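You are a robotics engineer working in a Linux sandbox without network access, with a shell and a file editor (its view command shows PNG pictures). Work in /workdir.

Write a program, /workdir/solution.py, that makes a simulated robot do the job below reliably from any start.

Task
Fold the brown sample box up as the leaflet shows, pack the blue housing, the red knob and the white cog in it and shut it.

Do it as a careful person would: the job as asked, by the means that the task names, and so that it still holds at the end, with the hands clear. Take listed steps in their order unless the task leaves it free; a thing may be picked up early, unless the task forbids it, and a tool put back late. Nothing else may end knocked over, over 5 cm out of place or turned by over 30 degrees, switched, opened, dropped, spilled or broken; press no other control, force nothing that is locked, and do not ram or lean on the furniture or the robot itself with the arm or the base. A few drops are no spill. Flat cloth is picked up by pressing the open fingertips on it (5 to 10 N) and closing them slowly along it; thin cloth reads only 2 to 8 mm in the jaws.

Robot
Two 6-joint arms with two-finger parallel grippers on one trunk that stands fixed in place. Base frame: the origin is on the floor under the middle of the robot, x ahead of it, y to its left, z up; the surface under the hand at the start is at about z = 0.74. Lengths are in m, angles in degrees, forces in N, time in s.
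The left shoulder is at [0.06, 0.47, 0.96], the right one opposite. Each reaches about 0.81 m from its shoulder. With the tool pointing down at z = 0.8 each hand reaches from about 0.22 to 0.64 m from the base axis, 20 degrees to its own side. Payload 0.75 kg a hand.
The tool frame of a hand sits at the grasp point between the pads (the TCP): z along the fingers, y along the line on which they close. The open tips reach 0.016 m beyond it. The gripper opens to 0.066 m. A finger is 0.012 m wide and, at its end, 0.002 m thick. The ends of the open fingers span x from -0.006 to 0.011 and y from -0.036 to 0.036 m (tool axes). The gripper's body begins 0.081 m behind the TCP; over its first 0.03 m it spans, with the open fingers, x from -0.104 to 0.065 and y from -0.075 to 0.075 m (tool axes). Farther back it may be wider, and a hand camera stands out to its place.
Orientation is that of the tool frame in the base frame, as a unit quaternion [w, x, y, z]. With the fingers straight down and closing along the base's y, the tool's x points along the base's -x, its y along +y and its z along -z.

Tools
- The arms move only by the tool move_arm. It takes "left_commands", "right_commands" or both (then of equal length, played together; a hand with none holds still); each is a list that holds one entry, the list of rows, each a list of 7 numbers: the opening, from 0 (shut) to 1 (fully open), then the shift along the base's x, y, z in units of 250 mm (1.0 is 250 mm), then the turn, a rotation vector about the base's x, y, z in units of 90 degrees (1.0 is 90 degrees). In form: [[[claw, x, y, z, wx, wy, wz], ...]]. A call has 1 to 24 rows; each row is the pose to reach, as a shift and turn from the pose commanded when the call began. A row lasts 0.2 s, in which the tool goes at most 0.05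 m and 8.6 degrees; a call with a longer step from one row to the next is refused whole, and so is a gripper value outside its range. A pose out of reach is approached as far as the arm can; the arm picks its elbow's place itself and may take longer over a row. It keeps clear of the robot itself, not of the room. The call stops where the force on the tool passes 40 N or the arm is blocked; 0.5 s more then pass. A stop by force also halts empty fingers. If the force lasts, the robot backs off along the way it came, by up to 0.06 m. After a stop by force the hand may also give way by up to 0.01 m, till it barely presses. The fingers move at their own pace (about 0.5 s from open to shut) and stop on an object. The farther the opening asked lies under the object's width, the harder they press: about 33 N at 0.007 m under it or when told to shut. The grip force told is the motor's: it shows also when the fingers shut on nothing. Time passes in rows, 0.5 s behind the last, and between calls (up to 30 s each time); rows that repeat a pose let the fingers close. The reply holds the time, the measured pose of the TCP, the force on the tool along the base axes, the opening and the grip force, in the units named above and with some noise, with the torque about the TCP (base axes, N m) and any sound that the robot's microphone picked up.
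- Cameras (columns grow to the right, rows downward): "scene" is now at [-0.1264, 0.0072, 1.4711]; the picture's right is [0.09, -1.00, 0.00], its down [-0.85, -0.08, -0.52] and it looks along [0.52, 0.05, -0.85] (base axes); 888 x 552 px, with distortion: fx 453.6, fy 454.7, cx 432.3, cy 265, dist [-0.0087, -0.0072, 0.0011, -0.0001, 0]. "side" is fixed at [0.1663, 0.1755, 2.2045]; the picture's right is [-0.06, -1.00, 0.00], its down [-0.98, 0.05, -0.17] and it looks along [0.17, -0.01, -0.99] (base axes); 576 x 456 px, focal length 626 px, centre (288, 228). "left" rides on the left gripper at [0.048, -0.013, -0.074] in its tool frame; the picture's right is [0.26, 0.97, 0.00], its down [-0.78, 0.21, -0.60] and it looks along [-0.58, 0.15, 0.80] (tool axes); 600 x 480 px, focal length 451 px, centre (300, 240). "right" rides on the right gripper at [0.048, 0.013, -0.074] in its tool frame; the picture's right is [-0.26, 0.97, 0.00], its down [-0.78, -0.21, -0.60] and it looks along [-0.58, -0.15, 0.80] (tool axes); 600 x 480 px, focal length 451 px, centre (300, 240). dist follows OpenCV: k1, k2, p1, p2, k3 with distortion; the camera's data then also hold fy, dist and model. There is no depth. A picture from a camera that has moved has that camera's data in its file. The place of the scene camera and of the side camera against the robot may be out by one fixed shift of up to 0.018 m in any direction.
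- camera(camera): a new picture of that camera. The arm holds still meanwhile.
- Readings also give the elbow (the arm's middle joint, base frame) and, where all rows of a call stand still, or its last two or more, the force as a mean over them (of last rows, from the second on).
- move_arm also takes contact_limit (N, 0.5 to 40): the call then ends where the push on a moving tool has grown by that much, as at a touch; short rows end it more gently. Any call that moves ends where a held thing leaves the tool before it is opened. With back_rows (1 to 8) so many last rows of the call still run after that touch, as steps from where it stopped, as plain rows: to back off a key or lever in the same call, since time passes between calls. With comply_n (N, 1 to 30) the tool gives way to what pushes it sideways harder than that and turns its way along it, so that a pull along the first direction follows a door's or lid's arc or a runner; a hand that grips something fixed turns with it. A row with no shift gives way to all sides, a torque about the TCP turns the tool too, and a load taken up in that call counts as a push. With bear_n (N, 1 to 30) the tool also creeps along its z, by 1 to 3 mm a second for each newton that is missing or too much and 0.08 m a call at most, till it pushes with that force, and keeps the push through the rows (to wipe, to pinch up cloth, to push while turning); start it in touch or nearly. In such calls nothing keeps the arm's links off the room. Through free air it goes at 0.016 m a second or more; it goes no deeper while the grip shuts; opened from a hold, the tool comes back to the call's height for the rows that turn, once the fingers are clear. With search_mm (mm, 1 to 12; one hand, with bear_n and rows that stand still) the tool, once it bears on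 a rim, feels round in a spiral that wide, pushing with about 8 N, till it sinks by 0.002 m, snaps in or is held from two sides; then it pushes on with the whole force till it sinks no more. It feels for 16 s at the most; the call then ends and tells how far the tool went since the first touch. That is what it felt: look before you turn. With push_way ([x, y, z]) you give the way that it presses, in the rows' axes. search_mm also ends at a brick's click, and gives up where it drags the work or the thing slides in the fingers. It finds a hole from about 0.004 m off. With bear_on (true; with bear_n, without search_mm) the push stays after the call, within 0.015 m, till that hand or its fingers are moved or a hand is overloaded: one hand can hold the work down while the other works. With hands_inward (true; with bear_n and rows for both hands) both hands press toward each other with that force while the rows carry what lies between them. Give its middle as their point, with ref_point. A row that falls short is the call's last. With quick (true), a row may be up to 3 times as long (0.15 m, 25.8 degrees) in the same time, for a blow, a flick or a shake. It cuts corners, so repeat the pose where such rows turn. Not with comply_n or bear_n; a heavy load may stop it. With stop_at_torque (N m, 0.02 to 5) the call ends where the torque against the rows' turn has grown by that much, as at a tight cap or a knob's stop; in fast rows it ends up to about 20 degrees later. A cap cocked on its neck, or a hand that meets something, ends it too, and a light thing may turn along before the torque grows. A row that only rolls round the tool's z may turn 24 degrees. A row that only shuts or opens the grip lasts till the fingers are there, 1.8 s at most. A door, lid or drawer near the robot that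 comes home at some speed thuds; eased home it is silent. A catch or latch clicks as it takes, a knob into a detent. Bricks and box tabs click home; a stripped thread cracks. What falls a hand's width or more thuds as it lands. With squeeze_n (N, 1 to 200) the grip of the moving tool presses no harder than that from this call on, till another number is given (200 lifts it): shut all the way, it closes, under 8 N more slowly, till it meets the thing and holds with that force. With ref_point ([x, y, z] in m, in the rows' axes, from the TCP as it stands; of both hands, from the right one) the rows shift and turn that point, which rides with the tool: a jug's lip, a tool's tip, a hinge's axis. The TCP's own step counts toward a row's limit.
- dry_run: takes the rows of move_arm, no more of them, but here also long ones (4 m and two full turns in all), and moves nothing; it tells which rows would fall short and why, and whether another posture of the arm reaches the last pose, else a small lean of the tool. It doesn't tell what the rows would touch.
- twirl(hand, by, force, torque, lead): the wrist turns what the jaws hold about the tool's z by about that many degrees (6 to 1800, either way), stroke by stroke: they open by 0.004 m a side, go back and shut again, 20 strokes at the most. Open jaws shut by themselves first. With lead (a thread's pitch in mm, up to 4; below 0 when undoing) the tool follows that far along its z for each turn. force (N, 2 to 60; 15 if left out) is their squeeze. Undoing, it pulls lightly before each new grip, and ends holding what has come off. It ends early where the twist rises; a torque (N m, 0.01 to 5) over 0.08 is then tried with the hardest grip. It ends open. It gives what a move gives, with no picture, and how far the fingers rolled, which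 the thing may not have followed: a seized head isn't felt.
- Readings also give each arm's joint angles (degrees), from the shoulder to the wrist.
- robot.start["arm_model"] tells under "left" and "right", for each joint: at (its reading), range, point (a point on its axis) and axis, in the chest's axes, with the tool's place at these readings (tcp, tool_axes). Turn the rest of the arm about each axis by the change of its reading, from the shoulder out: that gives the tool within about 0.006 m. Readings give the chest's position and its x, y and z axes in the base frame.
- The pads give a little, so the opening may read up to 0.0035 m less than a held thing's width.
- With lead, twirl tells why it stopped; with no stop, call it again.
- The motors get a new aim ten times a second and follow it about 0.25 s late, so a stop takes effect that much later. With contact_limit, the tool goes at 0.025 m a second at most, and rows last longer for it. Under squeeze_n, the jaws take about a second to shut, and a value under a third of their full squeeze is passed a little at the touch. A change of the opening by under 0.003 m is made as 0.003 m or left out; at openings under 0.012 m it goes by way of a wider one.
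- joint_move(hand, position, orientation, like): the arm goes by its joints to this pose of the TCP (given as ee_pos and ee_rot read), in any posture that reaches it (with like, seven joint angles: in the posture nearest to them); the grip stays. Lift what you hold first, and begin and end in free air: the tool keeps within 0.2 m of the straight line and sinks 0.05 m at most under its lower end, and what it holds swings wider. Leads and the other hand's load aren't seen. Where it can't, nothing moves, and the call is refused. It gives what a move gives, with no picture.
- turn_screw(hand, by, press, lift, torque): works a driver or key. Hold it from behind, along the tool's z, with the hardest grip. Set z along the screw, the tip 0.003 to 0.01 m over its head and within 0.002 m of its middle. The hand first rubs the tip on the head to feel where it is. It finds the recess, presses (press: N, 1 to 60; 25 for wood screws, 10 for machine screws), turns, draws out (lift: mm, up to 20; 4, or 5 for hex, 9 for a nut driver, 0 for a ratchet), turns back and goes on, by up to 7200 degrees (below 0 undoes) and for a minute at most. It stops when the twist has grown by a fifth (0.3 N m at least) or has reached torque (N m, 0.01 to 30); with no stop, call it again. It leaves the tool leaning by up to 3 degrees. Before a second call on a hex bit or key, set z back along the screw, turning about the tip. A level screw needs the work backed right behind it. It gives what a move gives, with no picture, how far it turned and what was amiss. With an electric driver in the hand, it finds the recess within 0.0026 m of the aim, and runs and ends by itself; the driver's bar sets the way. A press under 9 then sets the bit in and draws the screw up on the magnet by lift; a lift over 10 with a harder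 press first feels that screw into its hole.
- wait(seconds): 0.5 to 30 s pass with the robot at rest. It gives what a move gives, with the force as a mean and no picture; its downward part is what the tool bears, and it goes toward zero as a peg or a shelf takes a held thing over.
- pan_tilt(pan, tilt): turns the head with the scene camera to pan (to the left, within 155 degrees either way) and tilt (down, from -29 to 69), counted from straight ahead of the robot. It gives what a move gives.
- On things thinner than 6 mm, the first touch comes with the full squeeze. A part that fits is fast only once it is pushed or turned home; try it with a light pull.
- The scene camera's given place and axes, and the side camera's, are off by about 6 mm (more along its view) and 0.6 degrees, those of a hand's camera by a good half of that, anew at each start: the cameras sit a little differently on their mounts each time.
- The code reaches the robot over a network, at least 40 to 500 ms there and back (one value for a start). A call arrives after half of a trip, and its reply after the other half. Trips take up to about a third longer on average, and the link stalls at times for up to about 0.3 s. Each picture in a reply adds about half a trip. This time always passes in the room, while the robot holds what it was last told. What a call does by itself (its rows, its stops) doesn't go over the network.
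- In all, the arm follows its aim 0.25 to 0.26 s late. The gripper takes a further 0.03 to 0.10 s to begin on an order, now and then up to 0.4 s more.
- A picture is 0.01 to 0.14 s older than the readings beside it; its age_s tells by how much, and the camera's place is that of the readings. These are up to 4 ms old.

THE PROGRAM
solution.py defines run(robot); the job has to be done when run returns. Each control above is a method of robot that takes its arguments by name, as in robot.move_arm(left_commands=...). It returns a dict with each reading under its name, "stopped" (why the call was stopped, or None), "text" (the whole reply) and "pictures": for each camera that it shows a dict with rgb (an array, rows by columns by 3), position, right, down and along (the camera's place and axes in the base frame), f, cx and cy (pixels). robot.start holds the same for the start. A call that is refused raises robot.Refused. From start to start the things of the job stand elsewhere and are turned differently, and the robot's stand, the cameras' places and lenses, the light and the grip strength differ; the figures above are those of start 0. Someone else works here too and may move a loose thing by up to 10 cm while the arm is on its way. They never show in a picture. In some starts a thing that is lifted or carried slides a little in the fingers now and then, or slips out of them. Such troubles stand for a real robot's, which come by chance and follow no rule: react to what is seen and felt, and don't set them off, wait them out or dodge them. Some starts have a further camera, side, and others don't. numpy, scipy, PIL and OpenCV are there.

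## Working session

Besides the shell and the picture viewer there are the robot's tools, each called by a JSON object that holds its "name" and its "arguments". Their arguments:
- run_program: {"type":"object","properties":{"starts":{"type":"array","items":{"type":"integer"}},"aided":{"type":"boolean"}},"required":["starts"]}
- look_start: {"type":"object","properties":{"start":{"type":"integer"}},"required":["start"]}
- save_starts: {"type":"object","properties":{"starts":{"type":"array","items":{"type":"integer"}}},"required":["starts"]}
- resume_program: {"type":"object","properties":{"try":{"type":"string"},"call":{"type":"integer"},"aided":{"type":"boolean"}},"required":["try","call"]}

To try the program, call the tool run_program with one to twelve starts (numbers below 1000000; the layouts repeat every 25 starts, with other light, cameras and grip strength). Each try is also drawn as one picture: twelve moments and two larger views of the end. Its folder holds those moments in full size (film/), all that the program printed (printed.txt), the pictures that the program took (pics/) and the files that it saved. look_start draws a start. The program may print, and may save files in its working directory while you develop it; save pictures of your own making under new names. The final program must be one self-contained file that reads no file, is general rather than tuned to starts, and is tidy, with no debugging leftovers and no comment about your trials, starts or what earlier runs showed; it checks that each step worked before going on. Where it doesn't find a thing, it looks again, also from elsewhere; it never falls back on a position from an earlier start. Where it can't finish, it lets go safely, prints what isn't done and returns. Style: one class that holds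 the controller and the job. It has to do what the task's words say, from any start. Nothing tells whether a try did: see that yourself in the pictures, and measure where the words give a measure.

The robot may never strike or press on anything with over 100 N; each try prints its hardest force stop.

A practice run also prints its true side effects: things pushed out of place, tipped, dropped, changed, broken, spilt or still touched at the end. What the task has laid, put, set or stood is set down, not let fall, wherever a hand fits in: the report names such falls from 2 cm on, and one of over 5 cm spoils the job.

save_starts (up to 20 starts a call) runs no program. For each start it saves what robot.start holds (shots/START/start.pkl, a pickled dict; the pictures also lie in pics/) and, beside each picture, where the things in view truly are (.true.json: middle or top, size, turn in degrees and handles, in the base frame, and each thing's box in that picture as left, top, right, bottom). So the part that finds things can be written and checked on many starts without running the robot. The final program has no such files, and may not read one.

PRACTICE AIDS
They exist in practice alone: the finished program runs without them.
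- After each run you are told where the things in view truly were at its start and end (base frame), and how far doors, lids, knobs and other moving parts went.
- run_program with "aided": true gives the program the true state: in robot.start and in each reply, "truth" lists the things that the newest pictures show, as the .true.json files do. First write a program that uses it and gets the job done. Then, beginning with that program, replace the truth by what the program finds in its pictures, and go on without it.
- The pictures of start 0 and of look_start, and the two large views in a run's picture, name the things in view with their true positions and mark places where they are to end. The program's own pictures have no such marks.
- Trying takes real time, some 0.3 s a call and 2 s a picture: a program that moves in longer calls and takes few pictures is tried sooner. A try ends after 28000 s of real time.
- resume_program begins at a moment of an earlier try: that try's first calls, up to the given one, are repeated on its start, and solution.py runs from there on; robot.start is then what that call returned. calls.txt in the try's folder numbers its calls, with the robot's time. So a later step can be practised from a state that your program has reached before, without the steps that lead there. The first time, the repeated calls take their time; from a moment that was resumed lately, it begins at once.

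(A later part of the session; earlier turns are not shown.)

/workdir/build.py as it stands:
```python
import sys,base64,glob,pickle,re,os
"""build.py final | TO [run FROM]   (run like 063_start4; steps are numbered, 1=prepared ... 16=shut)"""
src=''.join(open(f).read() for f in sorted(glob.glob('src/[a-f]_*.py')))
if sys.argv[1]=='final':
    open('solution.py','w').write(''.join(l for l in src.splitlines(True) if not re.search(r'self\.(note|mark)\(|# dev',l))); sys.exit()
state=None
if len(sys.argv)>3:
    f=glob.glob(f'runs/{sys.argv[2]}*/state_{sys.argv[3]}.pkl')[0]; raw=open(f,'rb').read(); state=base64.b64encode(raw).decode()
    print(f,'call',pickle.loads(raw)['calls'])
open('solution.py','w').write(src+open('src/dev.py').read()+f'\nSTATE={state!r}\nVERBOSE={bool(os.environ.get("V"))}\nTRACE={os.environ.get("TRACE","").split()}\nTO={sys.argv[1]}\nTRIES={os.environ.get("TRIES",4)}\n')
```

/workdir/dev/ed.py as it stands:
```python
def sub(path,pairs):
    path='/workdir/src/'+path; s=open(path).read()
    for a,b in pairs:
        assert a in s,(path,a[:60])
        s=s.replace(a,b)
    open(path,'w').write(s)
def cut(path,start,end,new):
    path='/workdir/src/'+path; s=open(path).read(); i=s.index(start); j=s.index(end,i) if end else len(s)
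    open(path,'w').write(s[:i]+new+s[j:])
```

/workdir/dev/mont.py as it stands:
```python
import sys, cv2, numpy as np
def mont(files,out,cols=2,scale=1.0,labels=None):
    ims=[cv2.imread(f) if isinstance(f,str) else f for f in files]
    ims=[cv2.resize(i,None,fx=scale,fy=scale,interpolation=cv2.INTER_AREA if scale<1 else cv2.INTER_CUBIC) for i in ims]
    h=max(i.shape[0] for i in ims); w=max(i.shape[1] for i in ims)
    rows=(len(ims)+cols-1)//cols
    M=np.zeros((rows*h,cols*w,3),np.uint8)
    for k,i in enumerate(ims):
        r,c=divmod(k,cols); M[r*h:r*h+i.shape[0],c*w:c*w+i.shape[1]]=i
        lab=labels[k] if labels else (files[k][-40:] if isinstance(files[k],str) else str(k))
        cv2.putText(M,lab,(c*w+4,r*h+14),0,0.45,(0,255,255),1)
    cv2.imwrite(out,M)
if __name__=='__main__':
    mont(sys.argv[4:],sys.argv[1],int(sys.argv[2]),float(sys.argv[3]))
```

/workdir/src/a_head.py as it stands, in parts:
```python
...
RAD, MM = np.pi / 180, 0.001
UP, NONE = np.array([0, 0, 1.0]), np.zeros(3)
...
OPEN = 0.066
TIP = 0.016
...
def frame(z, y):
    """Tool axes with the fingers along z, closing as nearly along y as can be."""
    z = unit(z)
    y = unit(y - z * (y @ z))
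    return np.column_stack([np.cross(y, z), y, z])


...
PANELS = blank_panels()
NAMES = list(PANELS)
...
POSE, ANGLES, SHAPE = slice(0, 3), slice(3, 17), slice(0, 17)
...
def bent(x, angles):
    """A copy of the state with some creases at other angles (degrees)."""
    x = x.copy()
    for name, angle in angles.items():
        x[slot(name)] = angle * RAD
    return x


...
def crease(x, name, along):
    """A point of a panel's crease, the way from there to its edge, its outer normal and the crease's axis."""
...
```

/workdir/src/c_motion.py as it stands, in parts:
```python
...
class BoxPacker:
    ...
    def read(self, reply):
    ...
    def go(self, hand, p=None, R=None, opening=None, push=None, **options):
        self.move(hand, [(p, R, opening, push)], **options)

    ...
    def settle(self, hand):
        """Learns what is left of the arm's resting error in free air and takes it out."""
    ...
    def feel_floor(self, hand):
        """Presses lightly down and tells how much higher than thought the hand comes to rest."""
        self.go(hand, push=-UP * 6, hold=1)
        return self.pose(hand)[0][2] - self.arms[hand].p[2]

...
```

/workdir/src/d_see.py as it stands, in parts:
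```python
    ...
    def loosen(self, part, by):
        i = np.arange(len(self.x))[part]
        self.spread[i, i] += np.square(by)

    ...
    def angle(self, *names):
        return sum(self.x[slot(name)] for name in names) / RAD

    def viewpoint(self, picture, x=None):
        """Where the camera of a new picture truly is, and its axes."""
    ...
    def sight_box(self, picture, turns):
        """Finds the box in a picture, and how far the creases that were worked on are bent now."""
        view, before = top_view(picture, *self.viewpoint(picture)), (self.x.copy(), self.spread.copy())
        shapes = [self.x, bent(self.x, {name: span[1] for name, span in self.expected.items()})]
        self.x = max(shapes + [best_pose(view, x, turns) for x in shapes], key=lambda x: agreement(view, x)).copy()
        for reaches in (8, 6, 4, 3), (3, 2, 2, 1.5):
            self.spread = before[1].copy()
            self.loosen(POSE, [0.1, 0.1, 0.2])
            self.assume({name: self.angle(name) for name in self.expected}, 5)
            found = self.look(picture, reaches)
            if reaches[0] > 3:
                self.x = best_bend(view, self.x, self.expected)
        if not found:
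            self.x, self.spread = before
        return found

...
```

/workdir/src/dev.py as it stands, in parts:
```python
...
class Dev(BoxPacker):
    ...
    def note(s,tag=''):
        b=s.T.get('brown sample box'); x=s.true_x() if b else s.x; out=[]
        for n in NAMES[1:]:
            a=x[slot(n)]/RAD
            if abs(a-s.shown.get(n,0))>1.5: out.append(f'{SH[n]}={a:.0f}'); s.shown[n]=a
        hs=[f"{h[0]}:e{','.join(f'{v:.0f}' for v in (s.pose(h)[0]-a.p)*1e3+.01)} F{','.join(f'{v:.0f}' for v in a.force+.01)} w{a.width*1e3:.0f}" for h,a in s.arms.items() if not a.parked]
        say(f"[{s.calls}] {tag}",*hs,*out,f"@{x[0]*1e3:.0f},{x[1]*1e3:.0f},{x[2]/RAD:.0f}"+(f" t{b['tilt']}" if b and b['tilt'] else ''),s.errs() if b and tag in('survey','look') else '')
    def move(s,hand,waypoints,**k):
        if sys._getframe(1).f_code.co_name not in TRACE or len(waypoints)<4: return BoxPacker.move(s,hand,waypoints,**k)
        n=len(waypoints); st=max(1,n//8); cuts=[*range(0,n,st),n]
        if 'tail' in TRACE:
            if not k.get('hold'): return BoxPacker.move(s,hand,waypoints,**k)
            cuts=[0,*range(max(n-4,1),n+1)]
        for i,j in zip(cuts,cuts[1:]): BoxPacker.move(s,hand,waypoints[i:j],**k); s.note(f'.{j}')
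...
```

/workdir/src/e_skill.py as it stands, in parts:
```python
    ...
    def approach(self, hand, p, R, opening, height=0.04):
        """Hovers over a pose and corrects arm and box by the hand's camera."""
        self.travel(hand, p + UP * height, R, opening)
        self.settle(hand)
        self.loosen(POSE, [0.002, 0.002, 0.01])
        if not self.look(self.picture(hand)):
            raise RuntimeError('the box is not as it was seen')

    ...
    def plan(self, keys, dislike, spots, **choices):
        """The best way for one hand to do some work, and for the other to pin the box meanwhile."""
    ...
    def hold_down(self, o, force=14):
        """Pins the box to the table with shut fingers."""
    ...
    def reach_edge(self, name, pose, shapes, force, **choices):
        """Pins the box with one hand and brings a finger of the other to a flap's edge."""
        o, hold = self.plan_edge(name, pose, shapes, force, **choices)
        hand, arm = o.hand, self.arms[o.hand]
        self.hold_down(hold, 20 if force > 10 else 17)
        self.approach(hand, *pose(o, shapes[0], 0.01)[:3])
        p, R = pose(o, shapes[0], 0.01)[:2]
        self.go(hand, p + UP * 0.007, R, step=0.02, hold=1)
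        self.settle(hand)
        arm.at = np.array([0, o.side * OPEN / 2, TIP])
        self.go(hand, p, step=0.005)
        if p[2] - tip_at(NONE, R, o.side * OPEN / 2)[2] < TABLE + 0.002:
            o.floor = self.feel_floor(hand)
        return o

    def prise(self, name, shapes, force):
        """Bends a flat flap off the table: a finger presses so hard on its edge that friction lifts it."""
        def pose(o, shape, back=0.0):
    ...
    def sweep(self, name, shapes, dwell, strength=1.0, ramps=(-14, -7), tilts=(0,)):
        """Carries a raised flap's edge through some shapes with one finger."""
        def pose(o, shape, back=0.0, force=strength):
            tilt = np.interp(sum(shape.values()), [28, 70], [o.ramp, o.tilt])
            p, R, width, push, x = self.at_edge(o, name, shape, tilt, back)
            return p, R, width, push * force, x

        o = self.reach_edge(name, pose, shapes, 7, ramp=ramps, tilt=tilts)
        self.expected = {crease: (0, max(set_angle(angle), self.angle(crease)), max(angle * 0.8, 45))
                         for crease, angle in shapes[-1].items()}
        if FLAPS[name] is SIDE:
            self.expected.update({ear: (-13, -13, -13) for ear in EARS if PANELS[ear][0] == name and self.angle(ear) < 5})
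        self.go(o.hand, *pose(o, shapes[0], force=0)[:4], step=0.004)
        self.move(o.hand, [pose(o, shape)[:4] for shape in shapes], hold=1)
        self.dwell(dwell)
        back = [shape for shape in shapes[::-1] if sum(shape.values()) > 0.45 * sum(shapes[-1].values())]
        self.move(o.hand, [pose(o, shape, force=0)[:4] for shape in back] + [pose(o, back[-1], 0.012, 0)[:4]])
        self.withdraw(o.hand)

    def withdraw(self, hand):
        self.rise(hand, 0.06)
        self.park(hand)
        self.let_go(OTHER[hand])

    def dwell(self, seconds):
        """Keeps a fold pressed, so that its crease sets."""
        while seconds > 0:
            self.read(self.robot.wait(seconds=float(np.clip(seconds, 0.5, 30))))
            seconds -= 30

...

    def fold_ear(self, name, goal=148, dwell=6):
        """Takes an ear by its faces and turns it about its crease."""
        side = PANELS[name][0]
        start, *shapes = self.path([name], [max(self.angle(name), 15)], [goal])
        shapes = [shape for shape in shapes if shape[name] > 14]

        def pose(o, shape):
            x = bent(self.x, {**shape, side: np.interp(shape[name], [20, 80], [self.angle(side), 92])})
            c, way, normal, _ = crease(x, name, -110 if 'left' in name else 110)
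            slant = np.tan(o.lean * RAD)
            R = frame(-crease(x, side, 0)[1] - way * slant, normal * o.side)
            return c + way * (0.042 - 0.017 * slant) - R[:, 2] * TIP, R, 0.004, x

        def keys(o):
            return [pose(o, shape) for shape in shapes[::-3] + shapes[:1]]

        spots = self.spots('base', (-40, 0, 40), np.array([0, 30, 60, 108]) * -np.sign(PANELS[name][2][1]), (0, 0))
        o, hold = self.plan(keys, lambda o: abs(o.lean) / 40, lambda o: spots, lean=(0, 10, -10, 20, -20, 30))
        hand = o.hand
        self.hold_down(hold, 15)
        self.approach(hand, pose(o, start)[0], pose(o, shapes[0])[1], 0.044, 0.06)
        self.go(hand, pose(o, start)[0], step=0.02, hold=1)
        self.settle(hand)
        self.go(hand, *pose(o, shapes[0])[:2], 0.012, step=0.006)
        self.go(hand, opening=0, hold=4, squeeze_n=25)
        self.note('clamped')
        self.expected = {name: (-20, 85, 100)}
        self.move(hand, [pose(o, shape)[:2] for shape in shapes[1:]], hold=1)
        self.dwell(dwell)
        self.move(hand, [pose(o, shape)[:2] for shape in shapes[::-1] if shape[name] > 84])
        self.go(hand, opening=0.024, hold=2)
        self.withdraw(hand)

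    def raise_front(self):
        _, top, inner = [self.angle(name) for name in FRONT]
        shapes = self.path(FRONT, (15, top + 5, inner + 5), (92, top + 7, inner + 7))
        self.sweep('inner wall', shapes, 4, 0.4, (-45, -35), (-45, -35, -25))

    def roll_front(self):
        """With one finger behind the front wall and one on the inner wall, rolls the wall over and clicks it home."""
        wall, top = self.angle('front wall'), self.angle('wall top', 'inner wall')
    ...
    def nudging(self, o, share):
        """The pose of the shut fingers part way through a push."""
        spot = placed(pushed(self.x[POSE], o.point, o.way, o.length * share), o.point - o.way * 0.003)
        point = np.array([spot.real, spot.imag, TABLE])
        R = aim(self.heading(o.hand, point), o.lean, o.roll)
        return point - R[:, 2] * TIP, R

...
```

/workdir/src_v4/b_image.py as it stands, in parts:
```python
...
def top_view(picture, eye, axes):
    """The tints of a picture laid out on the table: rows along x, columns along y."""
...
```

```bash
cd /workdir; ls runs | tail -8; cut -c1-220 runs/065_start0*/notes.txt | head -70; echo; cut -c1-250 runs/065_start3*/notes.txt | head -20; cat dev/tx.py dev/lg.py dev/last.py
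```

```text
062_start9
063_start0
063_start2
063_start3
064_start2
065_start0
065_start3
065_start6
   item knob scene [ 3. 16.] [ 0.35 -0.31  0.75]
   item cog scene [ 4. 15.] [ 0.51 -0.24  0.75]
[6] survey @430,12,21 err 4,13,0.0  w0.04
[13] survey @430,12,21 err 1,5,-0.3  w0.04
    namespace(front=np.float64(0.20382380590213983), right=np.float64(-0.5139999999999998), left=np.float64(0.6)) (array([ 0.63, -0.02,  0.74]), array([-0.97,  0.23,  0.  ]), np.float64(0.22480229024673443))
== 1 [13] prepared
[33] prised l:e1,0,-1 F12,-3,18 w0 r:e13,3,16 F-10,-3,1 w66 ls=51 @430,13,21 
[39] survey ls=22 @430,12,21 err -0,4,-0.3  w0.04
[53] .18 l:e2,0,0 F0,0,15 w0 r:e-2,0,-3 F-16,-14,5 w66 ls=135 @430,12,21 
[54] .19 l:e2,1,0 F1,-1,15 w0 r:e-4,-1,-2 F-15,-14,10 w66 ls=139 lfe=-7 lbe=-7 @430,12,21 
[55] .20 l:e2,1,0 F0,-1,16 w0 r:e-5,-1,-2 F-18,-17,14 w66 ls=144 lfe=-18 lbe=-18 @430,12,21 
[56] .21 l:e2,1,0 F1,-1,15 w0 r:e-6,-1,0 F-16,-16,19 w66 ls=148 lfe=-30 lbe=-30 @430,12,21 
[57] .22 l:e2,1,0 F1,-1,16 w0 r:e-5,-1,-0 F-15,-15,16 w66 ls=156 lfe=-59 lbe=-59 @430,13,21 
[57] peak l:e2,1,0 F1,-1,16 w0 r:e-5,-1,-0 F-15,-15,16 w66 @430,13,21 
[64] survey ls=94 lfe=-41 lbe=-41 @430,13,21 err -0,3,-0.3 lfe+24 lbe+30 w0.04
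== 2 [64] fold one side
[73] floor 0 r:e1,-0,0 F1,1,13 w66 @430,13,21 
[75] gripped r:e-1,-1,-1 F13,6,-2 w39 @430,13,21 
[80] set down r:e1,-0,-1 F-3,-1,13 w39 @430,13,21 
[84] survey @430,13,21 err -0,3,-0.3 lfe+21 lbe+30 w0.04
[95] survey @353,-40,2 err -0,4,-0.9 lfe+17 lbe+28 w0.02
[116] prised l:e-1,1,-1 F-5,-2,17 w0 r:e-2,-1,2 F25,5,-3 w66 rs=31 @353,-40,2 
[122] survey rs=10 @353,-40,2 err 1,5,-0.8 lfe+14 lbe+28 w0.02
[141] .20 l:e-0,1,0 F3,-3,14 w0 r:e1,0,2 F13,7,-2 w66 rs=135 @353,-40,2 
[142] .21 l:e-0,1,0 F3,-3,14 w0 r:e3,-0,3 F17,11,-2 w66 rs=137 rfe=-4 rbe=-4 @353,-40,2 
[143] .22 l:e-0,1,0 F3,-4,15 w0 r:e5,0,5 F10,4,3 w66 rs=140 rfe=-10 rbe=-10 @353,-40,2 
[144] .23 l:e-0,1,0 F3,-4,13 w0 r:e6,0,7 F5,-1,19 w66 rs=144 rfe=-18 rbe=-18 @353,-40,2 
[145] .24 l:e-0,1,0 F4,-3,13 w0 r:e8,1,9 F4,-0,22 w66 rs=147 rfe=-27 rbe=-27 @353,-40,2 
[145] peak l:e-0,1,0 F4,-3,13 w0 r:e8,1,9 F4,-0,22 w66 @353,-40,2 
[152] survey rs=92 rfe=-36 rbe=-36 @353,-40,2 err -1,3,-1.1 lfe+11 lbe+26 rfe+22 rbe+23 w0.04
== 3 [152] fold the other side
[165] survey @365,-5,0 err 0,2,-0.7 lbe+25 w0.02
[182] clamped l:e-1,0,-0 F1,-0,13 w0 r:e1,0,-1 F-5,-6,1 w2 lfe=15 @366,-5,0 
[183] .16 l:e-2,-0,-0 F2,-2,13 w0 r:e3,3,1 F-3,-5,-1 w2 ls=90 lfe=119 @365,-5,0 
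[184] .17 l:e-2,-1,-0 F2,-1,13 w0 r:e2,3,1 F-4,-5,-0 w2 lfe=126 @365,-6,0 
[185] .18 l:e-2,-1,-1 F0,-2,11 w0 r:e2,3,0 F-4,-5,-1 w2 lfe=133 @365,-6,1 
[186] .19 l:e-3,-1,-1 F1,-3,11 w0 r:e1,3,0 F1,2,-1 w2 lfe=141 @365,-7,1 
[187] .20 l:e-3,-1,-1 F1,-2,11 w0 r:e1,3,-0 F-3,-5,-0 w2 lfe=147 @365,-7,1 
[187] peak l:e-3,-1,-1 F1,-2,11 w0 r:e1,3,-0 F-3,-5,-0 w2 @365,-7,1 
[195] survey lfe=87 @365,-7,1 err -1,2,-1.0 lbe+24 w0.02
== 4 [195] fold the left front ear
[212] clamped l:e1,0,-0 F4,-3,13 w0 r:e-1,0,0 F15,16,-1 w2 rs=90 rfe=15 @365,-7,1 
[213] .16 l:e1,0,-0 F3,-3,11 w0 r:e-2,-0,0 F-10,-11,5 w2 rfe=122 @365,-7,1 
[214] .17 l:e1,0,-0 F2,-2,11 w0 r:e-2,-0,1 F-11,-13,6 w2 rfe=129 @365,-7,1 
[215] .18 l:e1,0,-0 F3,-2,13 w0 r:e-2,-0,1 F-8,-8,4 w2 rfe=136 @365,-7,1 
[216] .19 l:e1,0,-0 F3,-3,12 w0 r:e-2,-1,1 F-10,-11,5 w2 rfe=142 @365,-7,1 
[217] .20 l:e1,1,-0 F2,-3,12 w0 r:e-3,-2,1 F-13,-14,10 w2 rfe=145 @365,-7,1 
[217] peak l:e1,1,-0 F2,-3,12 w0 r:e-3,-2,1 F-13,-14,10 w2 @365,-7,1 
[225] survey rfe=86 @365,-6,1 err -0,1,-0.9 lbe+24 rfe+10 w0.02
== 5 [225] fold the right front ear
   STOP move_arm stopped in row 5 (left hand): the force on the tool passed its limit at 48 N (the readings
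[238] TROUBLE the left hand was stopped: stopped in row 5 (left hand): the force on the tool p[('fold_ear', 1131), ('go', 711), ('move', 1718)] l:e0,0,0 F1,0,4 w44 r:e0,0,0 F1,1,1 w0 ls=82 lbe=-38 rs=92 @366,-7,1 
[247] survey rs=89 @367,-6,1 err -1,1,-0.4 ls+12 lbe+20 rfe+10 w0.03
   STOP move_arm stopped in row 5 (left hand): the force on the tool passed its limit at 51 N (the readings
[259] TROUBLE the left hand was stopped: stopped in row 5 (left hand): the force on the tool p[('fold_ear', 1131), ('go', 711), ('move', 1718)] l:e0,0,0 F2,-2,-7 w44 r:e0,0,0 F1,-0,1 w0 rs=92 @369,-7,2 
[268] survey lbe=-40 rs=88 @369,-6,2 err -1,1,-0.4 ls+11 lbe+21 rfe+10 w0.03
[281] clamped l:e-7,-6,-2 F-5,8,2 w0 r:e-0,-1,-1 F2,1,11 w0 lbe=-43 @369,-6,2 
[282] .16 l:e-8,-7,-2 F-6,11,2 w0 r:e-0,-1,-1 F2,2,11 w0 @369,-6,2 
[283] .17 l:e-9,-6,-2 F-5,9,2 w0 r:e-0,-1,-1 F2,3,11 w0 @369,-6,2 
[284] .18 l:e-8,-6,-2 F-6,11,3 w0 r:e-0,-1,-1 F2,1,10 w0 @369,-6,2 
[285] .19 l:e-8,-6,-1 F-6,12,3 w0 r:e-0,-1,-1 F2,3,11 w0 @369,-6,2 
[286] .20 l:e-4,-4,-1 F-1,4,3 w0 r:e-0,-1,-1 F2,2,11 w0 @369,-6,2 
[286] peak l:e-4,-4,-1 F-1,4,3 w0 r:e-0,-1,-1 F2,2,11 w0 @369,-6,2 
[294] survey @369,-6,2 err -1,0,-0.2 ls+11 lbe+128 rfe+10 w0.03
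== 6 [294] fold the left back ear
[309] clamped l:e-2,1,-1 F6,-5,-1 w2 r:e-1,-1,-2 F3,6,13 w0 rbe=15 @369,-6,2 
[310] .16 l:e-2,-0,-0 F-9,10,5 w2 r:e-1,-1,-2 F3,6,11 w0 rs=92 rbe=122 @369,-7,2 
[311] .17 l:e-2,-0,-0 F-12,13,5 w2 r:e-1,-1,-2 F2,5,11 w0 rbe=129 @369,-7,2 
[312] .18 l:e-1,-1,-0 F-11,12,5 w2 r:e-1,-1,-2 F3,5,11 w0 rbe=136 @369,-7,2 
[313] .19 l:e-2,0,0 F-13,14,7 w2 r:e-1,-1,-2 F3,6,11 w0 rbe=141 @369,-7,2 

   item housing scene [  8. -16.] [0.46 0.44 0.75]
   item knob scene [ 14. -10.] [ 0.35 -0.31  0.75]
   item cog scene [ 14. -10.] [ 0.43 -0.3   0.75]
[6] survey @305,-75,-33 err 12,-10,0.5  w0.03
[13] survey @305,-75,-33 err 2,-5,0.3  w0.01
    namespace(front=np.float64(0.20581063311517228), right=np.float64(-0.5779999999999998), left=np.float64(0.6)) (array([0.6 , 0.1 , 0.74]), array([-1.  , -0.09,  0.  ]), np.float64(0.22486185763750016))
== 1 [13] prepared
[20] floor 0 r:e-0,-1,0 F4,2,16 w66 @305,-75,-33 
[22] gripped r:e-2,-1,0 F5,3,-1 w32 @305,-75,-33 
[26] set down r:e2,1,0 F0,0,9 w32 @305,-75,-33 
[30] survey @305,-75,-33 err 2,-5,0.4  w0.01
   STOP move_arm stopped in row 6 (right hand): the force on the tool passed its limit at 48 N (the reading
[39] TROUBLE the right hand was stopped: stopped in row 6 (right hand): the force on the tool[('square_up', 1547), ('nudge', 1242), ('move', 1718)] r:e0,0,0 F1,2,5 w0 @305,-75,-33 
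[44] survey @305,-75,-33 err 1,-3,0.1  w0.01
   STOP move_arm stopped in row 6 (right hand): the force on the tool passed its limit at 58 N (the reading
[53] TROUBLE the right hand was stopped: stopped in row 6 (right hand): the force on the tool[('square_up', 1547), ('nudge', 1242), ('move', 1718)] r:e0,0,0 F3,2,7 w0 @305,-75,-33 
[58] survey @305,-75,-33 err 1,-3,0.1  w0.01
   STOP move_arm stopped in row 5 (right hand): the force on the tool passed its limit at 48 N (the reading
[67] TROUBLE the right hand was stopped: stopped in row 5 (right hand): the force on the tool[('square_up', 1547), ('nudge', 1242), ('move', 1718)] r:e0,0,0 F1,0,6 w0 @305,-75,-33 
[72] survey @305,-75,-33 err 1,-3,0.1  w0.01
import sys,pickle,glob
d=glob.glob(f'/workdir/runs/{sys.argv[1]}*')[0]; L=pickle.load(open(d+'/log.pkl','rb'))
for l in L:
    if str(l['call']) in sys.argv[2:]:
        print(l['call'],' | '.join(t for t in l['text'].split('\n') if not any(t.startswith(k) for k in('chest','head','truth','time','left_m','right_m','left_el','right_el','left_ee_rot','right_ee_rot','left_fi','right_fi','left_g','right_g')))[:700])
import sys,pickle,glob,numpy as np
from scipy.spatial.transform import Rotation as Ro
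d=glob.glob(f'/workdir/runs/{sys.argv[1]}*')[0]; L=pickle.load(open(d+'/log.pkl','rb')); a,b=int(sys.argv[2]),int(sys.argv[3]); h=sys.argv[4]
SH={'left front ear':'lfe','right front ear':'rfe','left back ear':'lbe','right back ear':'rbe','left side':'ls','right side':'rs','front wall':'fw','wall top':'wt','inner wall':'iw','back wall':'bw','lid':'lid','left lid wing':'lw','right lid wing':'rw','lid flap':'fl'}
last={}
for l in L:
    if not a<=l['call']<=b: continue
    T=l['T']; ang={SH[n[17:]]:t['now'] for n,t in T.items() if 'now' in t}; ch=' '.join(f'{k}={v:.1f}' for k,v in ang.items() if abs(v-last.get(k,0))>.6); last.update({k:v for k,v in ang.items() if abs(v-last.get(k,0))>.6}); B=T['brown sample box']
    s=f"{l['call']} "
    if h+'_ee_pos' in l: s+=f"{np.round(np.array(l[h+'_ee_pos'])*1e3,1).tolist()} F{np.round(l[h+'_force']).astype(int).tolist()} w{l[h+'_gripper_width']*1e3:.1f} g{l[h+'_finger_force']:.0f}"
    else: s+=' '.join(l['cams'])
    print(s,ch,f"@{B['centre'][0]*1e3:.0f},{B['centre'][1]*1e3:.0f},{B['yaw']:.0f}",B['tilt'] or '')
import cv2,glob,sys
sys.path.insert(0,'dev')
from mont import mont
fs=sorted(glob.glob(f'runs/{sys.argv[1]}*/pics/*{sys.argv[4] if len(sys.argv)>4 else ""}.png'),key=lambda f:int(f.split('/')[-1].split('_')[0]))[int(sys.argv[2]):int(sys.argv[3]) or None]
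ims=[]
for f in fs:
    i=cv2.imread(f)
    ims.append(cv2.resize(i[130:370,290:590],(600,480),interpolation=cv2.INTER_CUBIC) if 'scene' in f else i)
mont(ims,'v/m.png',min(3,len(ims)),0.8,[f[-14:] for f in fs])
```

```bash
cd /workdir; python3 dev/lg.py 065_start3 33 41 right; python3 dev/tx.py 065_start3 39 53; python3 dev/lg.py 065_start6 14 40 left | head -30; head -c 1500 runs/065_start6*/notes.txt | cut -c1-200; ls runs/065_start3/ runs/065_start3/pics | head -40; sed -n 37,40p runs/065_start3/calls.txt | cut -c1-900
```

```text
33 [323.7, -257.4, 799.1] F[1, 0, -7] w0.0 g24  @305,-75,-33 
34 right  @305,-75,-33 
35 [319.5, -262.0, 765.2] F[2, 1, 5] w0.0 g24  @305,-75,-33 
36 [318.3, -262.7, 763.8] F[1, 2, 4] w0.0 g24  @305,-75,-33 
37 [318.5, -262.9, 757.4] F[2, 3, 4] w0.0 g24  @305,-75,-33 
38 [318.5, -263.0, 756.5] F[4, 3, 14] w0.0 g24  @305,-75,-33 
39 [318.9, -262.6, 756.4] F[1, 2, 4] w0.0 g0  @305,-75,-33 
40 [314.2, -266.3, 756.7] F[-12, -8, 11] w12.5 g0  @305,-75,-33 
41 [324.1, -258.9, 820.7] F[0, -1, -9] w15.0 g0  @305,-75,-33 
39 left_ee_pos: [0.3056, 0.4528, 0.9903] | left_force: [1.2, -0.9, 1.5] | left_joint angles: [4.8, -18.8, 0.0, 122.9, -1.0, 77.2, -6.9] | right_ee_pos: [0.3189, -0.2626, 0.7564] | right_force: [1.1, 1.5, 4.5] | right_joint angles: [38.1, 24.0, 0.0, 123.8, 2.0, 33.6, 90.5] | right joints allow a turn about the tool's z of: [80.0, -260.0] | stops so far: 1, the hardest at 48 N | stopped in row 6 (right hand): the force on the tool passed its limit at 48 N (the readings are from after the stop); the commanded pose is now the measured one
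53 left_ee_pos: [0.3056, 0.4529, 0.9903] | left_force: [0.3, -1.5, 1.0] | left_joint angles: [4.8, -18.8, 0.0, 122.9, -1.0, 77.2, -6.9] | right_ee_pos: [0.3201, -0.2611, 0.7564] | right_force: [2.6, 1.8, 6.8] | right_joint angles: [38.3, 24.2, 0.0, 123.3, 1.6, 33.8, 91.2] | right joints allow a turn about the tool's z of: [80.0, -260.0] | stops so far: 2, the hardest at 58 N | stopped in row 6 (right hand): the force on the tool passed its limit at 58 N (the readings are from after the stop); the commanded pose is now the measured one
14 [333.7, 329.5, 805.6] F[-1, 1, 3] w2.5 g0  @424,186,116 
15 [330.6, 325.1, 798.6] F[0, 0, 3] w0.0 g26  @424,186,116 
16 [332.5, 325.5, 798.4] F[2, 0, 4] w0.0 g25  @424,186,116 
17 [331.2, 322.9, 798.8] F[-7, 2, 1] w0.0 g26  @424,186,116 
18 left  @424,186,116 
19 [335.6, 321.2, 765.2] F[-6, 3, 6] w0.0 g26  @424,186,116 
20 [336.2, 321.7, 764.8] F[0, 0, 3] w0.0 g26  @424,186,116 
21 [334.5, 321.8, 757.5] F[0, 0, 6] w0.0 g26  @424,186,116 
22 [333.8, 322.3, 755.8] F[1, 0, 9] w0.0 g26  @424,186,116 
23 [337.7, 315.9, 755.6] F[3, 1, 7] w0.0 g0  @424,186,116 
24 [331.1, 319.8, 755.9] F[-6, 2, 1] w14.6 g0  @424,186,116 
25 [337.7, 316.9, 819.9] F[0, 0, -8] w15.2 g0  @424,186,116 
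26 [317.8, 444.6, 990.6] F[2, 0, -6] w15.2 g0  @424,186,116 
27 [313.7, 450.1, 997.8] F[2, 0, -5] w15.2 g0  @424,186,116 
28 [314.9, 447.3, 997.6] F[4, -1, 2] w15.2 g0  @424,186,116 
29 scene  @424,186,116 
30 [314.9, 447.2, 997.6] F[5, -1, 2] w15.2 g0  @424,186,116 
31 [314.9, 447.2, 997.6] F[5, -1, 2] w15.2 g0  @424,186,116 
32 [314.9, 447.2, 997.6] F[5, -1, 2] w15.2 g0  @424,186,116 
33 [314.9, 447.2, 997.6] F[6, 0, 4] w15.2 g0  @424,186,116 
34 right  @424,186,116 
35 [314.9, 447.2, 997.6] F[6, -1, 2] w15.2 g0  @424,186,116 
36 [314.9, 447.2, 997.6] F[5, -2, 2] w15.2 g0  @424,186,116 
37 [314.9, 447.2, 997.6] F[5, -1, 2] w15.2 g0  @424,186,116 
38 [314.9, 447.2, 997.6] F[5, 0, 2] w15.2 g0  @424,186,116 
39 [366.1, 297.6, 805.7] F[1, 0, 5] w66.0 g0  @424,186,116 
40 [367.2, 299.0, 805.6] F[-7, 2, 2] w66.0 g0  @424,186,116 
   item housing scene [-12.  -6.] [0.35 0.49 0.75]
[6] survey @424,186,116 err -10,-4,0.0  w0.02
[13] survey @424,186,116 err -8,4,0.0  w0.02
    namespace(front=np.float64(0.20232557028905301), right=np.float64(-0.5219999999999998), left=np.float64(0.6)) (array([0.67, 0.09, 0.74]), array([-1.  , -0.01,  0.  ]), np.float64(0.224021532885195
== 1 [13] prepared
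    plan_nudge left push=167 lean=0 roll=90 leng=0.085 cost=3.73
   STOP move_arm stopped in row 6 (left hand): the force on the tool passed its limit at 46 N (the readings
[23] TROUBLE the left hand was stopped: stopped in row 6 (left hand): the force on the tool p[('square_up', 1547), ('nudge', 1242), ('move', 1718)] l:e0,0,0 F3,1,7 w0 @424,186,116 
[29] survey @424,186,116 err -5,2,-0.1  w0.02
    reach_edge left side=1 alon=0 lean=-8 ramp=-12 cost=0.0821 | right turn=20 lean=45 roll=0 base u=-50 v=40 cost=4.88
[48] prised l:e6,-22,11 F0,0,-10 w66 r:e-18,10,0 F2,-1,18 w0 @425,185,115 
[54] survey @425,185,115 err -5,2,0.6  w0.02
[55] survey @425,185,115 err -5,2,0.6  w0.02
    plan_nudge left push=167 lean=0 roll=90 leng=0.085 cost=3.71
   STOP move_arm stopped in row 6 (left hand): the force on the tool passed its limit at 54 N (the readings
[63] TROUBLE the left hand was stopped: stopped in row 6 (left hand): the force on the tool p[('square_up', 1547), ('nudge', 1242), ('move', 1718)] l:e0,0,0 F4,-4,4 w0 @425,185,115 
[69] survey @425,185,115 err -4,2,0.6  w0.02
    plan_nudge left push=167 lean=0 roll=90 leng=
runs/065_start3/:
calls.txt
film
film.png
log.pkl
notes.txt
pics
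printed.txt
solution.py
state_1.pkl

runs/065_start3/pics:
000_left.json
000_left.png
000_right.json
000_right.png
000_scene.json
000_scene.png
000_side.json
000_side.png
007_scene.json
007_scene.png
009_left.json
009_left.png
014_right.json
014_right.png
016_scene.json
016_scene.png
020_right.json
020_right.png
038_scene.json
038_scene.png
043_right.json
043_right.png
056_scene.json
056_scene.png
061_right.json
061_right.png
073_scene.json
073_scene.png
37 85.6 s move_arm
38 86.7 s move_arm
39 88.5 s move_arm
40 89.8 s move_arm
```

```bash
cd /workdir; cat > /tmp/e1.py <<'EOF'
exec(open('/workdir/dev/ed.py').read())
sub('src/e_skill.py',[
("{ear: (-13, -13, -13) for ear","{ear: (-45, -36, -8) for ear"),
("""        \"\"\"Slides the flat blank over the table with the fingertips at its edge.\"\"\"""",
 """        \"\"\"Slides the flat blank with the fingertips at its edge, just off the table, on which they would stick.\"\"\""""),
("""        floor = self.feel_floor(hand)
        self.move(hand, [(p + UP * floor, R, 0, -UP * 4) for p, R in (self.nudging(o, share) for share in shares)],
                  step=0.008, hold=1)
        self.note('nudged')
""","""        height = lift = self.feel_floor(hand) + 1.2 * MM
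        for share in shares:
            p, R = self.nudging(o, share)
            self.go(hand, p + UP * lift, R, push=NONE, step=0.008, hold=1)
            lift += 0.7 * (p[2] + height - self.pose(hand)[0][2])
            self.note(f'nudge {(self.pose(hand)[0][2] - p[2] - height) * 1e3:.1f}')
"""),
])
cut('src/e_skill.py','    def fold_ear','    def raise_front','''    def fold_ear(self, name, goal=148, dwell=6):
        """Gathers an ear between the jaws, takes it by its faces and turns it about its crease."""
        side, splayed = PANELS[name][0], self.angle(name) < 10
        angles = np.linspace(max(self.angle(name), 15), goal, 20)

        def pose(o, angle, wide=False):
            x = bent(self.x, {name: angle, side: np.interp(angle, [20, 80], [self.angle(side), 92])})
            c, way, normal, _ = crease(x, name, -110 if 'left' in name else 110)
            slant = np.tan(o.lean * RAD)
            R = frame(-crease(x, side, 0)[1] - way * slant, normal * o.side)
            point = c + way * (0.042 - 0.017 * slant) + (normal * 0.024 - way * 0.02) * (wide and splayed)
            return point - R[:, 2] * TIP, R, OPEN if wide else 0.004, x

        def keys(o):
            return [pose(o, angle) for angle in angles[::-3]] + [pose(o, angles[0], True)]

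        spots = self.spots('base', (-40, 0, 40), np.array([0, 30, 60, 108]) * -np.sign(PANELS[name][2][1]), (0, 0))
        o, hold = self.plan(keys, lambda o: abs(o.lean) / 40, lambda o: spots, lean=(0, 10, -10, 20, -20, 30))
        hand = o.hand
        self.hold_down(hold, 15)
        self.approach(hand, *pose(o, angles[0], True)[:3], 0.06)
        self.go(hand, *pose(o, angles[0], True)[:2], step=0.02, hold=1)
        self.settle(hand)
        self.expected = {name: (min(self.angle(name), 0) - 5, self.angle(name), 60)}
        self.go(hand, *pose(o, angles[0])[:2], 0.012, step=0.006)
        self.clamp(hand, 25, name)
        self.expected = {name: (-45, 85, 100)}
        self.move(hand, [pose(o, angle)[:2] for angle in angles[1:]], hold=1)
        self.dwell(dwell)
        self.move(hand, [pose(o, angle)[:2] for angle in angles[::-1] if angle > 84])
        self.go(hand, opening=0.024, hold=2)
        self.withdraw(hand)

    def clamp(self, hand, force, name):
        self.go(hand, opening=0, hold=5, squeeze_n=force)
        self.note('clamped')
        if self.arms[hand].width < 0.8 * MM:
            raise RuntimeError(f'the {name} was not caught')

''')
sub('src/d_see.py',[("""        view, before = top_view(picture, *self.viewpoint(picture)), (self.x.copy(), self.spread.copy())
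""","""        view, before = top_view(picture, *self.viewpoint(picture)), (self.x.copy(), self.spread.copy())
        springy = [k for k in map(slot, NAMES[1:]) if self.spread[k, k] > 1e-7]
"""),("""            self.loosen(POSE, [0.1, 0.1, 0.2])
""","""            self.loosen(POSE, [0.1, 0.1, 0.2])
            self.loosen(springy, 2 * RAD)
""")])
EOF
python3 /tmp/e1.py; cat dev/ed.py; grep -n "squeeze_n=\(15\|25\|20\)" src/*.py; grep -h "clamped" runs/06[345]*/notes.txt | cut -c1-100 | head -20; TRACE="roll_front" V=1 TRIES=3 python3 build.py 11 065_start0 7
```

```text
def sub(path,pairs):
    path='/workdir/src/'+path; s=open(path).read()
    for a,b in pairs:
        assert a in s,(path,a[:60])
        s=s.replace(a,b)
    open(path,'w').write(s)
def cut(path,start,end,new):
    path='/workdir/src/'+path; s=open(path).read(); i=s.index(start); j=s.index(end,i) if end else len(s)
    open(path,'w').write(s[:i]+new+s[j:])
src/c_motion.py:196:        self.move(hand, [(*key, NONE) for key in route] + [(p, R)], step=0.045, turn=8.4, hold=1, squeeze_n=200)
src/e_skill.py:190:        self.go(hand, opening=0, hold=4, squeeze_n=25)
src/e_skill.py:239:            self.go(hand, *pose(o, stage)[:2], 0, NONE, turn=3, hold=3, squeeze_n=200)
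src/e_skill.py:323:        self.go(hand, opening=0, hold=5, squeeze_n=15)
src/e_skill.py:346:        self.go(hand, opening=0, hold=5, squeeze_n=25)
src/e_skill.py:371:        self.go(hand, opening=0, hold=5, squeeze_n=15)
src/e_skill.py:512:        self.go(hand, opening=0, hold=5, squeeze_n=20)
[210] clamped l:e-1,-1,4 F9,-6,1 w2 r:e-0,-0,0 F-1,-2,12 w0 lfe=-13 @360,7,-177 
[237] clamped l:e5,4,-3 F-1,3,3 w2 r:e2,-1,0 F3,1,14 w0 @363,5,-178 
[293] clamped l:e0,0,1 F6,-10,-0 w2 r:e-2,0,0 F0,-1,14 w0 @357,0,-179 
[318] clamped l:e-1,-1,-0 F-4,5,2 w3 r:e0,-1,1 F-3,-1,15 w0 rfe=71 @357,0,-179 
[341] clamped l:e-0,-1,0 F-3,4,16 w0 r:e-0,1,-1 F1,-1,3 w2 ls=84 lbe=-14 @355,4,179 
[367] clamped l:e-0,-1,0 F2,-2,14 w0 r:e0,0,-1 F-1,-4,5 w2 rs=85 @355,4,178 
[182] clamped l:e-1,0,-0 F1,-0,13 w0 r:e1,0,-1 F-5,-6,1 w2 lfe=15 @366,-5,0 
[212] clamped l:e1,0,-0 F4,-3,13 w0 r:e-1,0,0 F15,16,-1 w2 rs=90 rfe=15 @365,-7,1 
[281] clamped l:e-7,-6,-2 F-5,8,2 w0 r:e-0,-1,-1 F2,1,11 w0 lbe=-43 @369,-6,2 
[309] clamped l:e-2,1,-1 F6,-5,-1 w2 r:e-1,-1,-2 F3,6,13 w0 rbe=15 @369,-6,2 
runs/065_start0/state_7.pkl call 322Traceback (most recent call last):
  File "/tmp/e1.py", line 2, in <module>
    sub('src/e_skill.py',[
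    ~~~^^^^^^^^^^^^^^^^^^^
    ("{ear: (-13, -13, -13) for ear","{ear: (-45, -36, -8) for ear"),
    ^^^^^^^^^^^^^^^^^^^^^^^^^^^^^^^^^^^^^^^^^^^^^^^^^^^^^^^^^^^^^^^^^
    ...<12 lines>...
    """),
    ^^^^^
    ])
    ^^
  File "<string>", line 2, in sub
FileNotFoundError: [Errno 2] No such file or directory: '/workdir/src/src/e_skill.py'
```

```bash
cd /workdir; sed -i "s#'src/#'#g" /tmp/e1.py; cat >> /tmp/e1.py <<'EOF'
s=open('/workdir/src/e_skill.py').read()
s=s.replace("        self.go(hand, opening=0, hold=5, squeeze_n=15)\n        self.move(hand, [pose(o, share)","        self.clamp(hand, 15, name)\n        self.move(hand, [pose(o, share)")
s=s.replace("        self.go(hand, opening=0, hold=5, squeeze_n=25)\n","        self.clamp(hand, 25, 'front wall')\n")
s=s.replace("        self.go(hand, opening=0, hold=5, squeeze_n=15)\n","        self.clamp(hand, 15, 'lid flap')\n")
open('/workdir/src/e_skill.py','w').write(s)
EOF
python3 /tmp/e1.py; grep -n "clamp(" src/*.py;  TRACE="roll_front" V=1 TRIES=3 python3 build.py 11 065_start0 7
```

```text
src/e_skill.py:191:        self.clamp(hand, 25, name)
src/e_skill.py:199:    def clamp(self, hand, force, name):
src/e_skill.py:331:        self.clamp(hand, 15, name)
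src/e_skill.py:354:        self.clamp(hand, 25, 'front wall')
src/e_skill.py:379:        self.clamp(hand, 15, 'lid flap')
runs/065_start0/state_7.pkl call 322
```

{"name": "resume_program", "arguments": {"try": "065_start0", "call": 322, "aided": true}}

```text
start 0: the program ran to its end; ended at 864 s after 146 calls; force stops 3, the hardest at 51 N; side effects: none; picture: runs/066_start0/film.png
truly, at the start (base frame, m): brown sample box middle [0.43, 0.012, 0.741], turned 21.0 degrees; blue housing middle [0.398, 0.533, 0.75], turned 168.0 degrees; brown sample box inside top [0.429, 0.014, 0.743], turned 21.0 degrees; red knob middle [0.351, -0.314, 0.75], turned -62.0 degrees; white cog middle [0.512, -0.243, 0.75], turned -19.0 degrees; brown sample box left front ear middle [0.358, -0.13, 0.741], turned to -0.0 degrees (shut 90.0, open 0.0); brown sample box lid middle [0.354, 0.21, 0.741], turned to 0.0 degrees (shut 90.0, open 0.0); brown sample box back wall middle [0.391, 0.113, 0.741], turned to -0.0 degrees (shut 90.0, open 0.0); brown sample box left lid wing middle [0.252, 0.174, 0.741], turned to 0.0 degrees (shut 90.0, open 0.0); brown sample box left back ear middle [0.281, 0.07, 0.741], turned to 0.0 degrees (shut 90.0, open 0.0); brown sample box inner wall middle [0.49, -0.144, 0.741], turned to -0.0 degrees (shut 90.0, open 0.0); brown sample box wall top middle [0.479, -0.117, 0.741], turned to -0.0 degrees (shut 90.0, open 0.0); brown sample box front wall middle [0.469, -0.089, 0.741], turned to -0.0 degrees (shut 90.0, open 0.0); brown sample box lid flap middle [0.318, 0.301, 0.741], turned to 0.0 degrees (shut 90.0, open 0.0); brown sample box right lid wing middle [0.453, 0.251, 0.741], turned to 0.0 degrees (shut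 90.0, open 0.0); brown sample box left side middle [0.319, -0.03, 0.741], turned to 0.0 degrees (shut 90.0, open 0.0)
truly, at the end (base frame, m): brown sample box middle [0.395, -0.134, 0.742], turned 2.0 degrees; blue housing middle [0.398, 0.533, 0.75], turned 168.0 degrees; brown sample box inside top [0.395, -0.133, 0.743], turned 2.0 degrees; red knob middle [0.351, -0.314, 0.75], turned -62.0 degrees; white cog middle [0.414, -0.406, 0.75], turned -34.0 degrees; spacer tube middle [0.275, -0.707, 0.828], turned -90.0 degrees; brown sample box wall top middle [0.398, -0.213, 0.795], turned to 79.6 degrees (shut 90.0, open 0.0); brown sample box left front ear middle [0.335, -0.215, 0.768], turned to 89.6 degrees (shut 90.0, open 0.0); trimmed frame middle [0.467, -0.676, 0.815], turned 179.0 degrees; brown sample box front wall middle [0.398, -0.216, 0.768], turned to 89.6 degrees (shut 90.0, open 0.0); brown sample box inner wall middle [0.397, -0.209, 0.77], turned to 99.5 degrees (shut 90.0, open 0.0); brown sample box right front ear middle [0.46, -0.211, 0.768], turned to 89.6 degrees (shut 90.0, open 0.0); spacer tube middle [0.275, -0.767, 0.828], turned -90.0 degrees; trimmed frame middle [0.451, -0.744, 0.815], turned -1.0 degrees; brown sample box lid flap middle [0.384, 0.175, 0.742], turned to 0.0 degrees (shut 90.0, open 0.0); peg board middle [0.275, -0.737, 0.76], turned -90.0 degrees
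truly, parts that move: brown sample box left front ear turns from 90 (shut) to 0 (open) degrees: -0 at the start, -74.2 to 148 on the way, 89.6 at the end; brown sample box lid turns from 90 (shut) to 0 (open) degrees: 0 at the start, -0.4 to 0.1 on the way, 0 at the end; brown sample box back wall turns from 90 (shut) to 0 (open) degrees: -0 at the start, -1.5 to 0.5 on the way, -0 at the end; brown sample box left lid wing turns from 90 (shut) to 0 (open) degrees: 0 at the start, 0 to 0.1 on the way, 0.1 at the end; brown sample box left back ear turns from 90 (shut) to 0 (open) degrees: 0 at the start, -74.1 to 0 on the way, -41.2 at the end; brown sample box inner wall turns from 90 (shut) to 0 (open) degrees: -0 at the start, -0 to 110.7 on the way, 99.5 at the end; brown sample box wall top turns from 90 (shut) to 0 (open) degrees: -0 at the start, -0 to 98.3 on the way, 79.6 at the end; brown sample box front wall turns from 90 (shut) to 0 (open) degrees: -0 at the start, -0.3 to 90.7 on the way, 89.6 at the end
Trying again: the right hand was stopped: out of reach.
Trying again: the right hand was stopped: out of reach.
Giving up: the left hand was stopped: stopped in row 2 (left hand): the force on the tool passed its limit at 40 N (the readings are from after the stop); the commanded pose is now the measured one.
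Not done: fold the left lid wing, fold the right lid wing, fold the lid flap, raise the back wall, pack the housing, pack the knob, pack the cog, shut the lid.
```

```bash
cd /workdir; cut -c1-170 $(ls -d runs/* | tail -1)/notes.txt
```

```text
    reach_edge right side=-1 alon=0 lean=8 ramp=-12 cost=0.0773 | left turn=-20 lean=25 roll=-45 base u=0 v=-20 cost=0.831
[326] look l:e1,-1,2 F3,-4,-6 w0 @369,-7,2 err -1,-0,-0.5 ls+11 lbe+126 rfe+10 w0.00
[332] look l:e0,1,-3 F4,-5,13 w0 r:e0,0,-0 F12,7,-6 w66 @369,-7,2 err -2,-1,-0.3 ls+11 lbe+126 rfe+10 w0.01
[340] prised l:e-0,2,-3 F4,-2,15 w0 r:e-3,14,8 F0,-6,-5 w66 fw=11 wt=28 iw=15 @369,-6,2 
[346] survey fw=0 wt=9 iw=1 @369,-6,2 err -2,-0,-0.7 wt-7 iw+7 lbe+127 rfe+11 w0.03
    reach_edge right side=-1 alon=0 lean=8 ramp=-45 tilt=-45 cost=0.0931 | left turn=-40 lean=25 roll=-45 base u=0 v=10 cost=1.1
[350] look l:e1,0,2 F-8,9,3 w0 @369,-6,2 err -2,-0,-0.7 wt-7 iw+7 lbe+127 rfe+11 w0.00
[359] look l:e-1,1,-3 F3,-3,13 w0 r:e-0,0,1 F1,1,-7 w66 @369,-6,2 err -2,-1,-0.5 wt-7 iw+7 lbe+127 rfe+11 w0.02
[364] peak l:e-1,1,-3 F3,-3,13 w0 r:e-1,0,-0 F-8,-9,4 w66 fw=89 wt=18 iw=7 lfe=89 rfe=90 @369,-6,2 
[371] survey fw=49 wt=11 iw=2 lfe=87 rfe=86 @369,-6,2 err -1,-0,-0.5 wt-8 iw+6 lbe+127 rfe+10 w0.03
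    fold_front right side=-1 alon=0 lean=0 cost=0.0643 | left turn=-40 lean=35 roll=-45 base u=0 v=55 cost=0.841
[375] look l:e-0,1,-0 F9,-8,-8 w0 @369,-6,2 err -1,-0,-0.5 wt-8 iw+6 lbe+127 rfe+10 w0.00
[380] look l:e-1,0,-2 F-2,2,12 w0 r:e0,-0,1 F1,-2,4 w12 @369,-6,2 err -1,-0,-0.3 wt-8 iw+6 lbe+127 rfe+10 w0.02
[384] .1 l:e-1,0,-2 F-2,1,13 w0 r:e1,-1,1 F8,4,-11 w12 @369,-6,2 
[385] .2 l:e-1,0,-2 F-2,2,12 w0 r:e1,-2,0 F0,-0,-7 w32 fw=55 @369,-6,2 
[386] .3 l:e-1,0,-2 F-2,1,13 w0 r:e0,-2,-1 F-8,-6,4 w46 fw=72 rfe=88 @369,-6,2 
[387] .4 l:e-1,0,-2 F-3,2,12 w0 r:e2,-4,-0 F-8,-6,5 w49 fw=81 @369,-6,2 
[388] .5 l:e-1,0,-2 F-2,1,12 w0 r:e2,-4,-1 F-7,-7,3 w52 fw=90 wt=13 lfe=90 @369,-6,2 
[389] .6 l:e-1,0,-2 F-2,1,12 w0 r:e5,-5,1 F-0,-4,-6 w52 wt=22 iw=8 rfe=90 @369,-6,2 
[390] .7 l:e-1,0,-2 F-2,3,12 w0 r:e6,-4,4 F-5,-8,2 w52 wt=35 iw=13 lfe=93 rfe=93 @369,-6,2 
[391] .8 l:e-1,0,-2 F-3,1,13 w0 r:e5,-5,2 F-9,-11,6 w52 wt=54 ls=84 lfe=96 rfe=95 @369,-6,2 
[392] .9 l:e-1,0,-2 F-1,2,11 w0 r:e7,-4,2 F-8,-11,6 w52 wt=67 lfe=97 @369,-6,2 
[393] .10 l:e-1,0,-2 F-2,0,13 w0 r:e7,-4,3 F-8,-10,6 w52 wt=80 ls=88 @369,-6,2 
[394] .11 l:e-1,0,-2 F-2,1,12 w0 r:e6,-3,3 F-7,-11,4 w49 wt=92 iw=11 ls=90 lfe=94 rfe=93 @369,-6,2 
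[395] .12 l:e-1,0,-2 F-2,2,12 w0 r:e6,-1,3 F-7,-10,7 w44 wt=98 iw=18 lfe=90 @369,-6,2 
[396] .13 l:e-1,0,-2 F-3,1,11 w0 r:e5,-0,4 F-6,-10,6 w41 iw=31 @369,-6,2 
[397] .14 l:e-1,0,-2 F-2,1,11 w0 r:e4,0,4 F-6,-9,7 w38 iw=40 rfe=90 @369,-6,2 
[398] .15 l:e-1,0,-2 F-2,1,12 w0 r:e3,2,3 F-6,-10,5 w36 iw=48 @369,-6,2 
[398] roll l:e-1,0,-2 F-2,1,12 w0 r:e3,2,3 F-6,-10,5 w36 @369,-6,2 
[399] pinch l:e-1,1,-2 F-2,2,10 w0 r:e3,0,10 F6,8,3 w15 wt=73 iw=97 lfe=91 @369,-6,2 
[400] pinch l:e-1,1,-2 F-2,2,13 w0 r:e4,0,12 F4,7,5 w8 wt=69 iw=111 @369,-5,2 
[401] pinch l:e-1,1,-2 F-1,1,11 w0 r:e4,2,12 F6,8,5 w9 lfe=90 @369,-5,2 
[402] pinch l:e-1,1,-2 F-3,1,11 w0 r:e4,3,13 F-10,-12,16 w8 wt=77 iw=104 @369,-5,2 
   SOUND heard: click, click
[403] pinch l:e-1,1,-2 F-1,-0,11 w0 r:e3,5,14 F-10,-12,17 w9 wt=80 iw=101 @369,-5,2 
[409] survey @369,-5,2 err -0,-1,-0.3 lbe+127 w0.03
== 8 [409] lock the front wall
    slide_box right alon=0 side=1 lean=0 shar=1 cost=0.039
[413] look r:e0,-0,-1 F-5,-10,2 w39 @369,-5,2 err 1,-0,0.0 lbe+127 w0.05
[417] clamped r:e1,0,0 F7,16,0 w2 @375,-4,3 
[422] survey @395,-135,2 err -2,0,-0.5 lbe+127 w0.03
    reach_edge right side=1 alon=215 lean=15 ramp=-12 cost=0.505 | left turn=-40 lean=35 roll=0 lid u=10 v=210 cost=0.962
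[424] look l:e0,-1,-0 F-6,6,5 w0 @395,-135,2 err -2,2,-0.4 lbe+127 w0.01
[431] look l:e-1,1,-2 F4,-1,17 w0 r:e1,0,2 F3,9,-6 w64 @395,-135,2 err -5,4,-0.8 lbe+127 w0.01
[434] TROUBLE the right hand was stopped: out of reach[('feel_floor', 740), ('go', 711), ('move', 1728)] l:e0,0,0 F4,-2,17 w0 r:e0,0,0 F-2,-8,4 w64 @395,-135,2 
[443] survey @395,-134,2 err -2,0,-0.4 lbe+127 w0.03
    reach_edge right side=1 alon=215 lean=15 ramp=-12 cost=0.517 | left turn=-40 lean=35 roll=0 lid u=10 v=210 cost=0.963
[446] look l:e-0,1,0 F9,-8,-7 w0 @395,-134,2 err -2,1,-0.4 lbe+127 w0.01
[455] look l:e-1,1,-2 F2,-2,13 w0 r:e1,2,4 F3,9,-6 w64 @395,-134,2 err -3,3,-0.7 lbe+127 w0.00
[459] TROUBLE the right hand was stopped: out of reach[('reach_edge', 1053), ('go', 711), ('move', 1728)] l:e0,0,0 F1,-2,13 w0 r:e0,0,0 F-4,-14,4 w64 @395,-134,2 
   STOP move_arm stopped in row 2 (left hand): the force on the tool passed its limit at 40 N (the readings
[460] TROUBLE the left hand was stopped: stopped in row 2 (left hand): the force on the tool p[('recover', 1644), ('go', 711), ('move', 1728)] l:e0,0,0 F-0,0,-0 w8 r:e0,0
```

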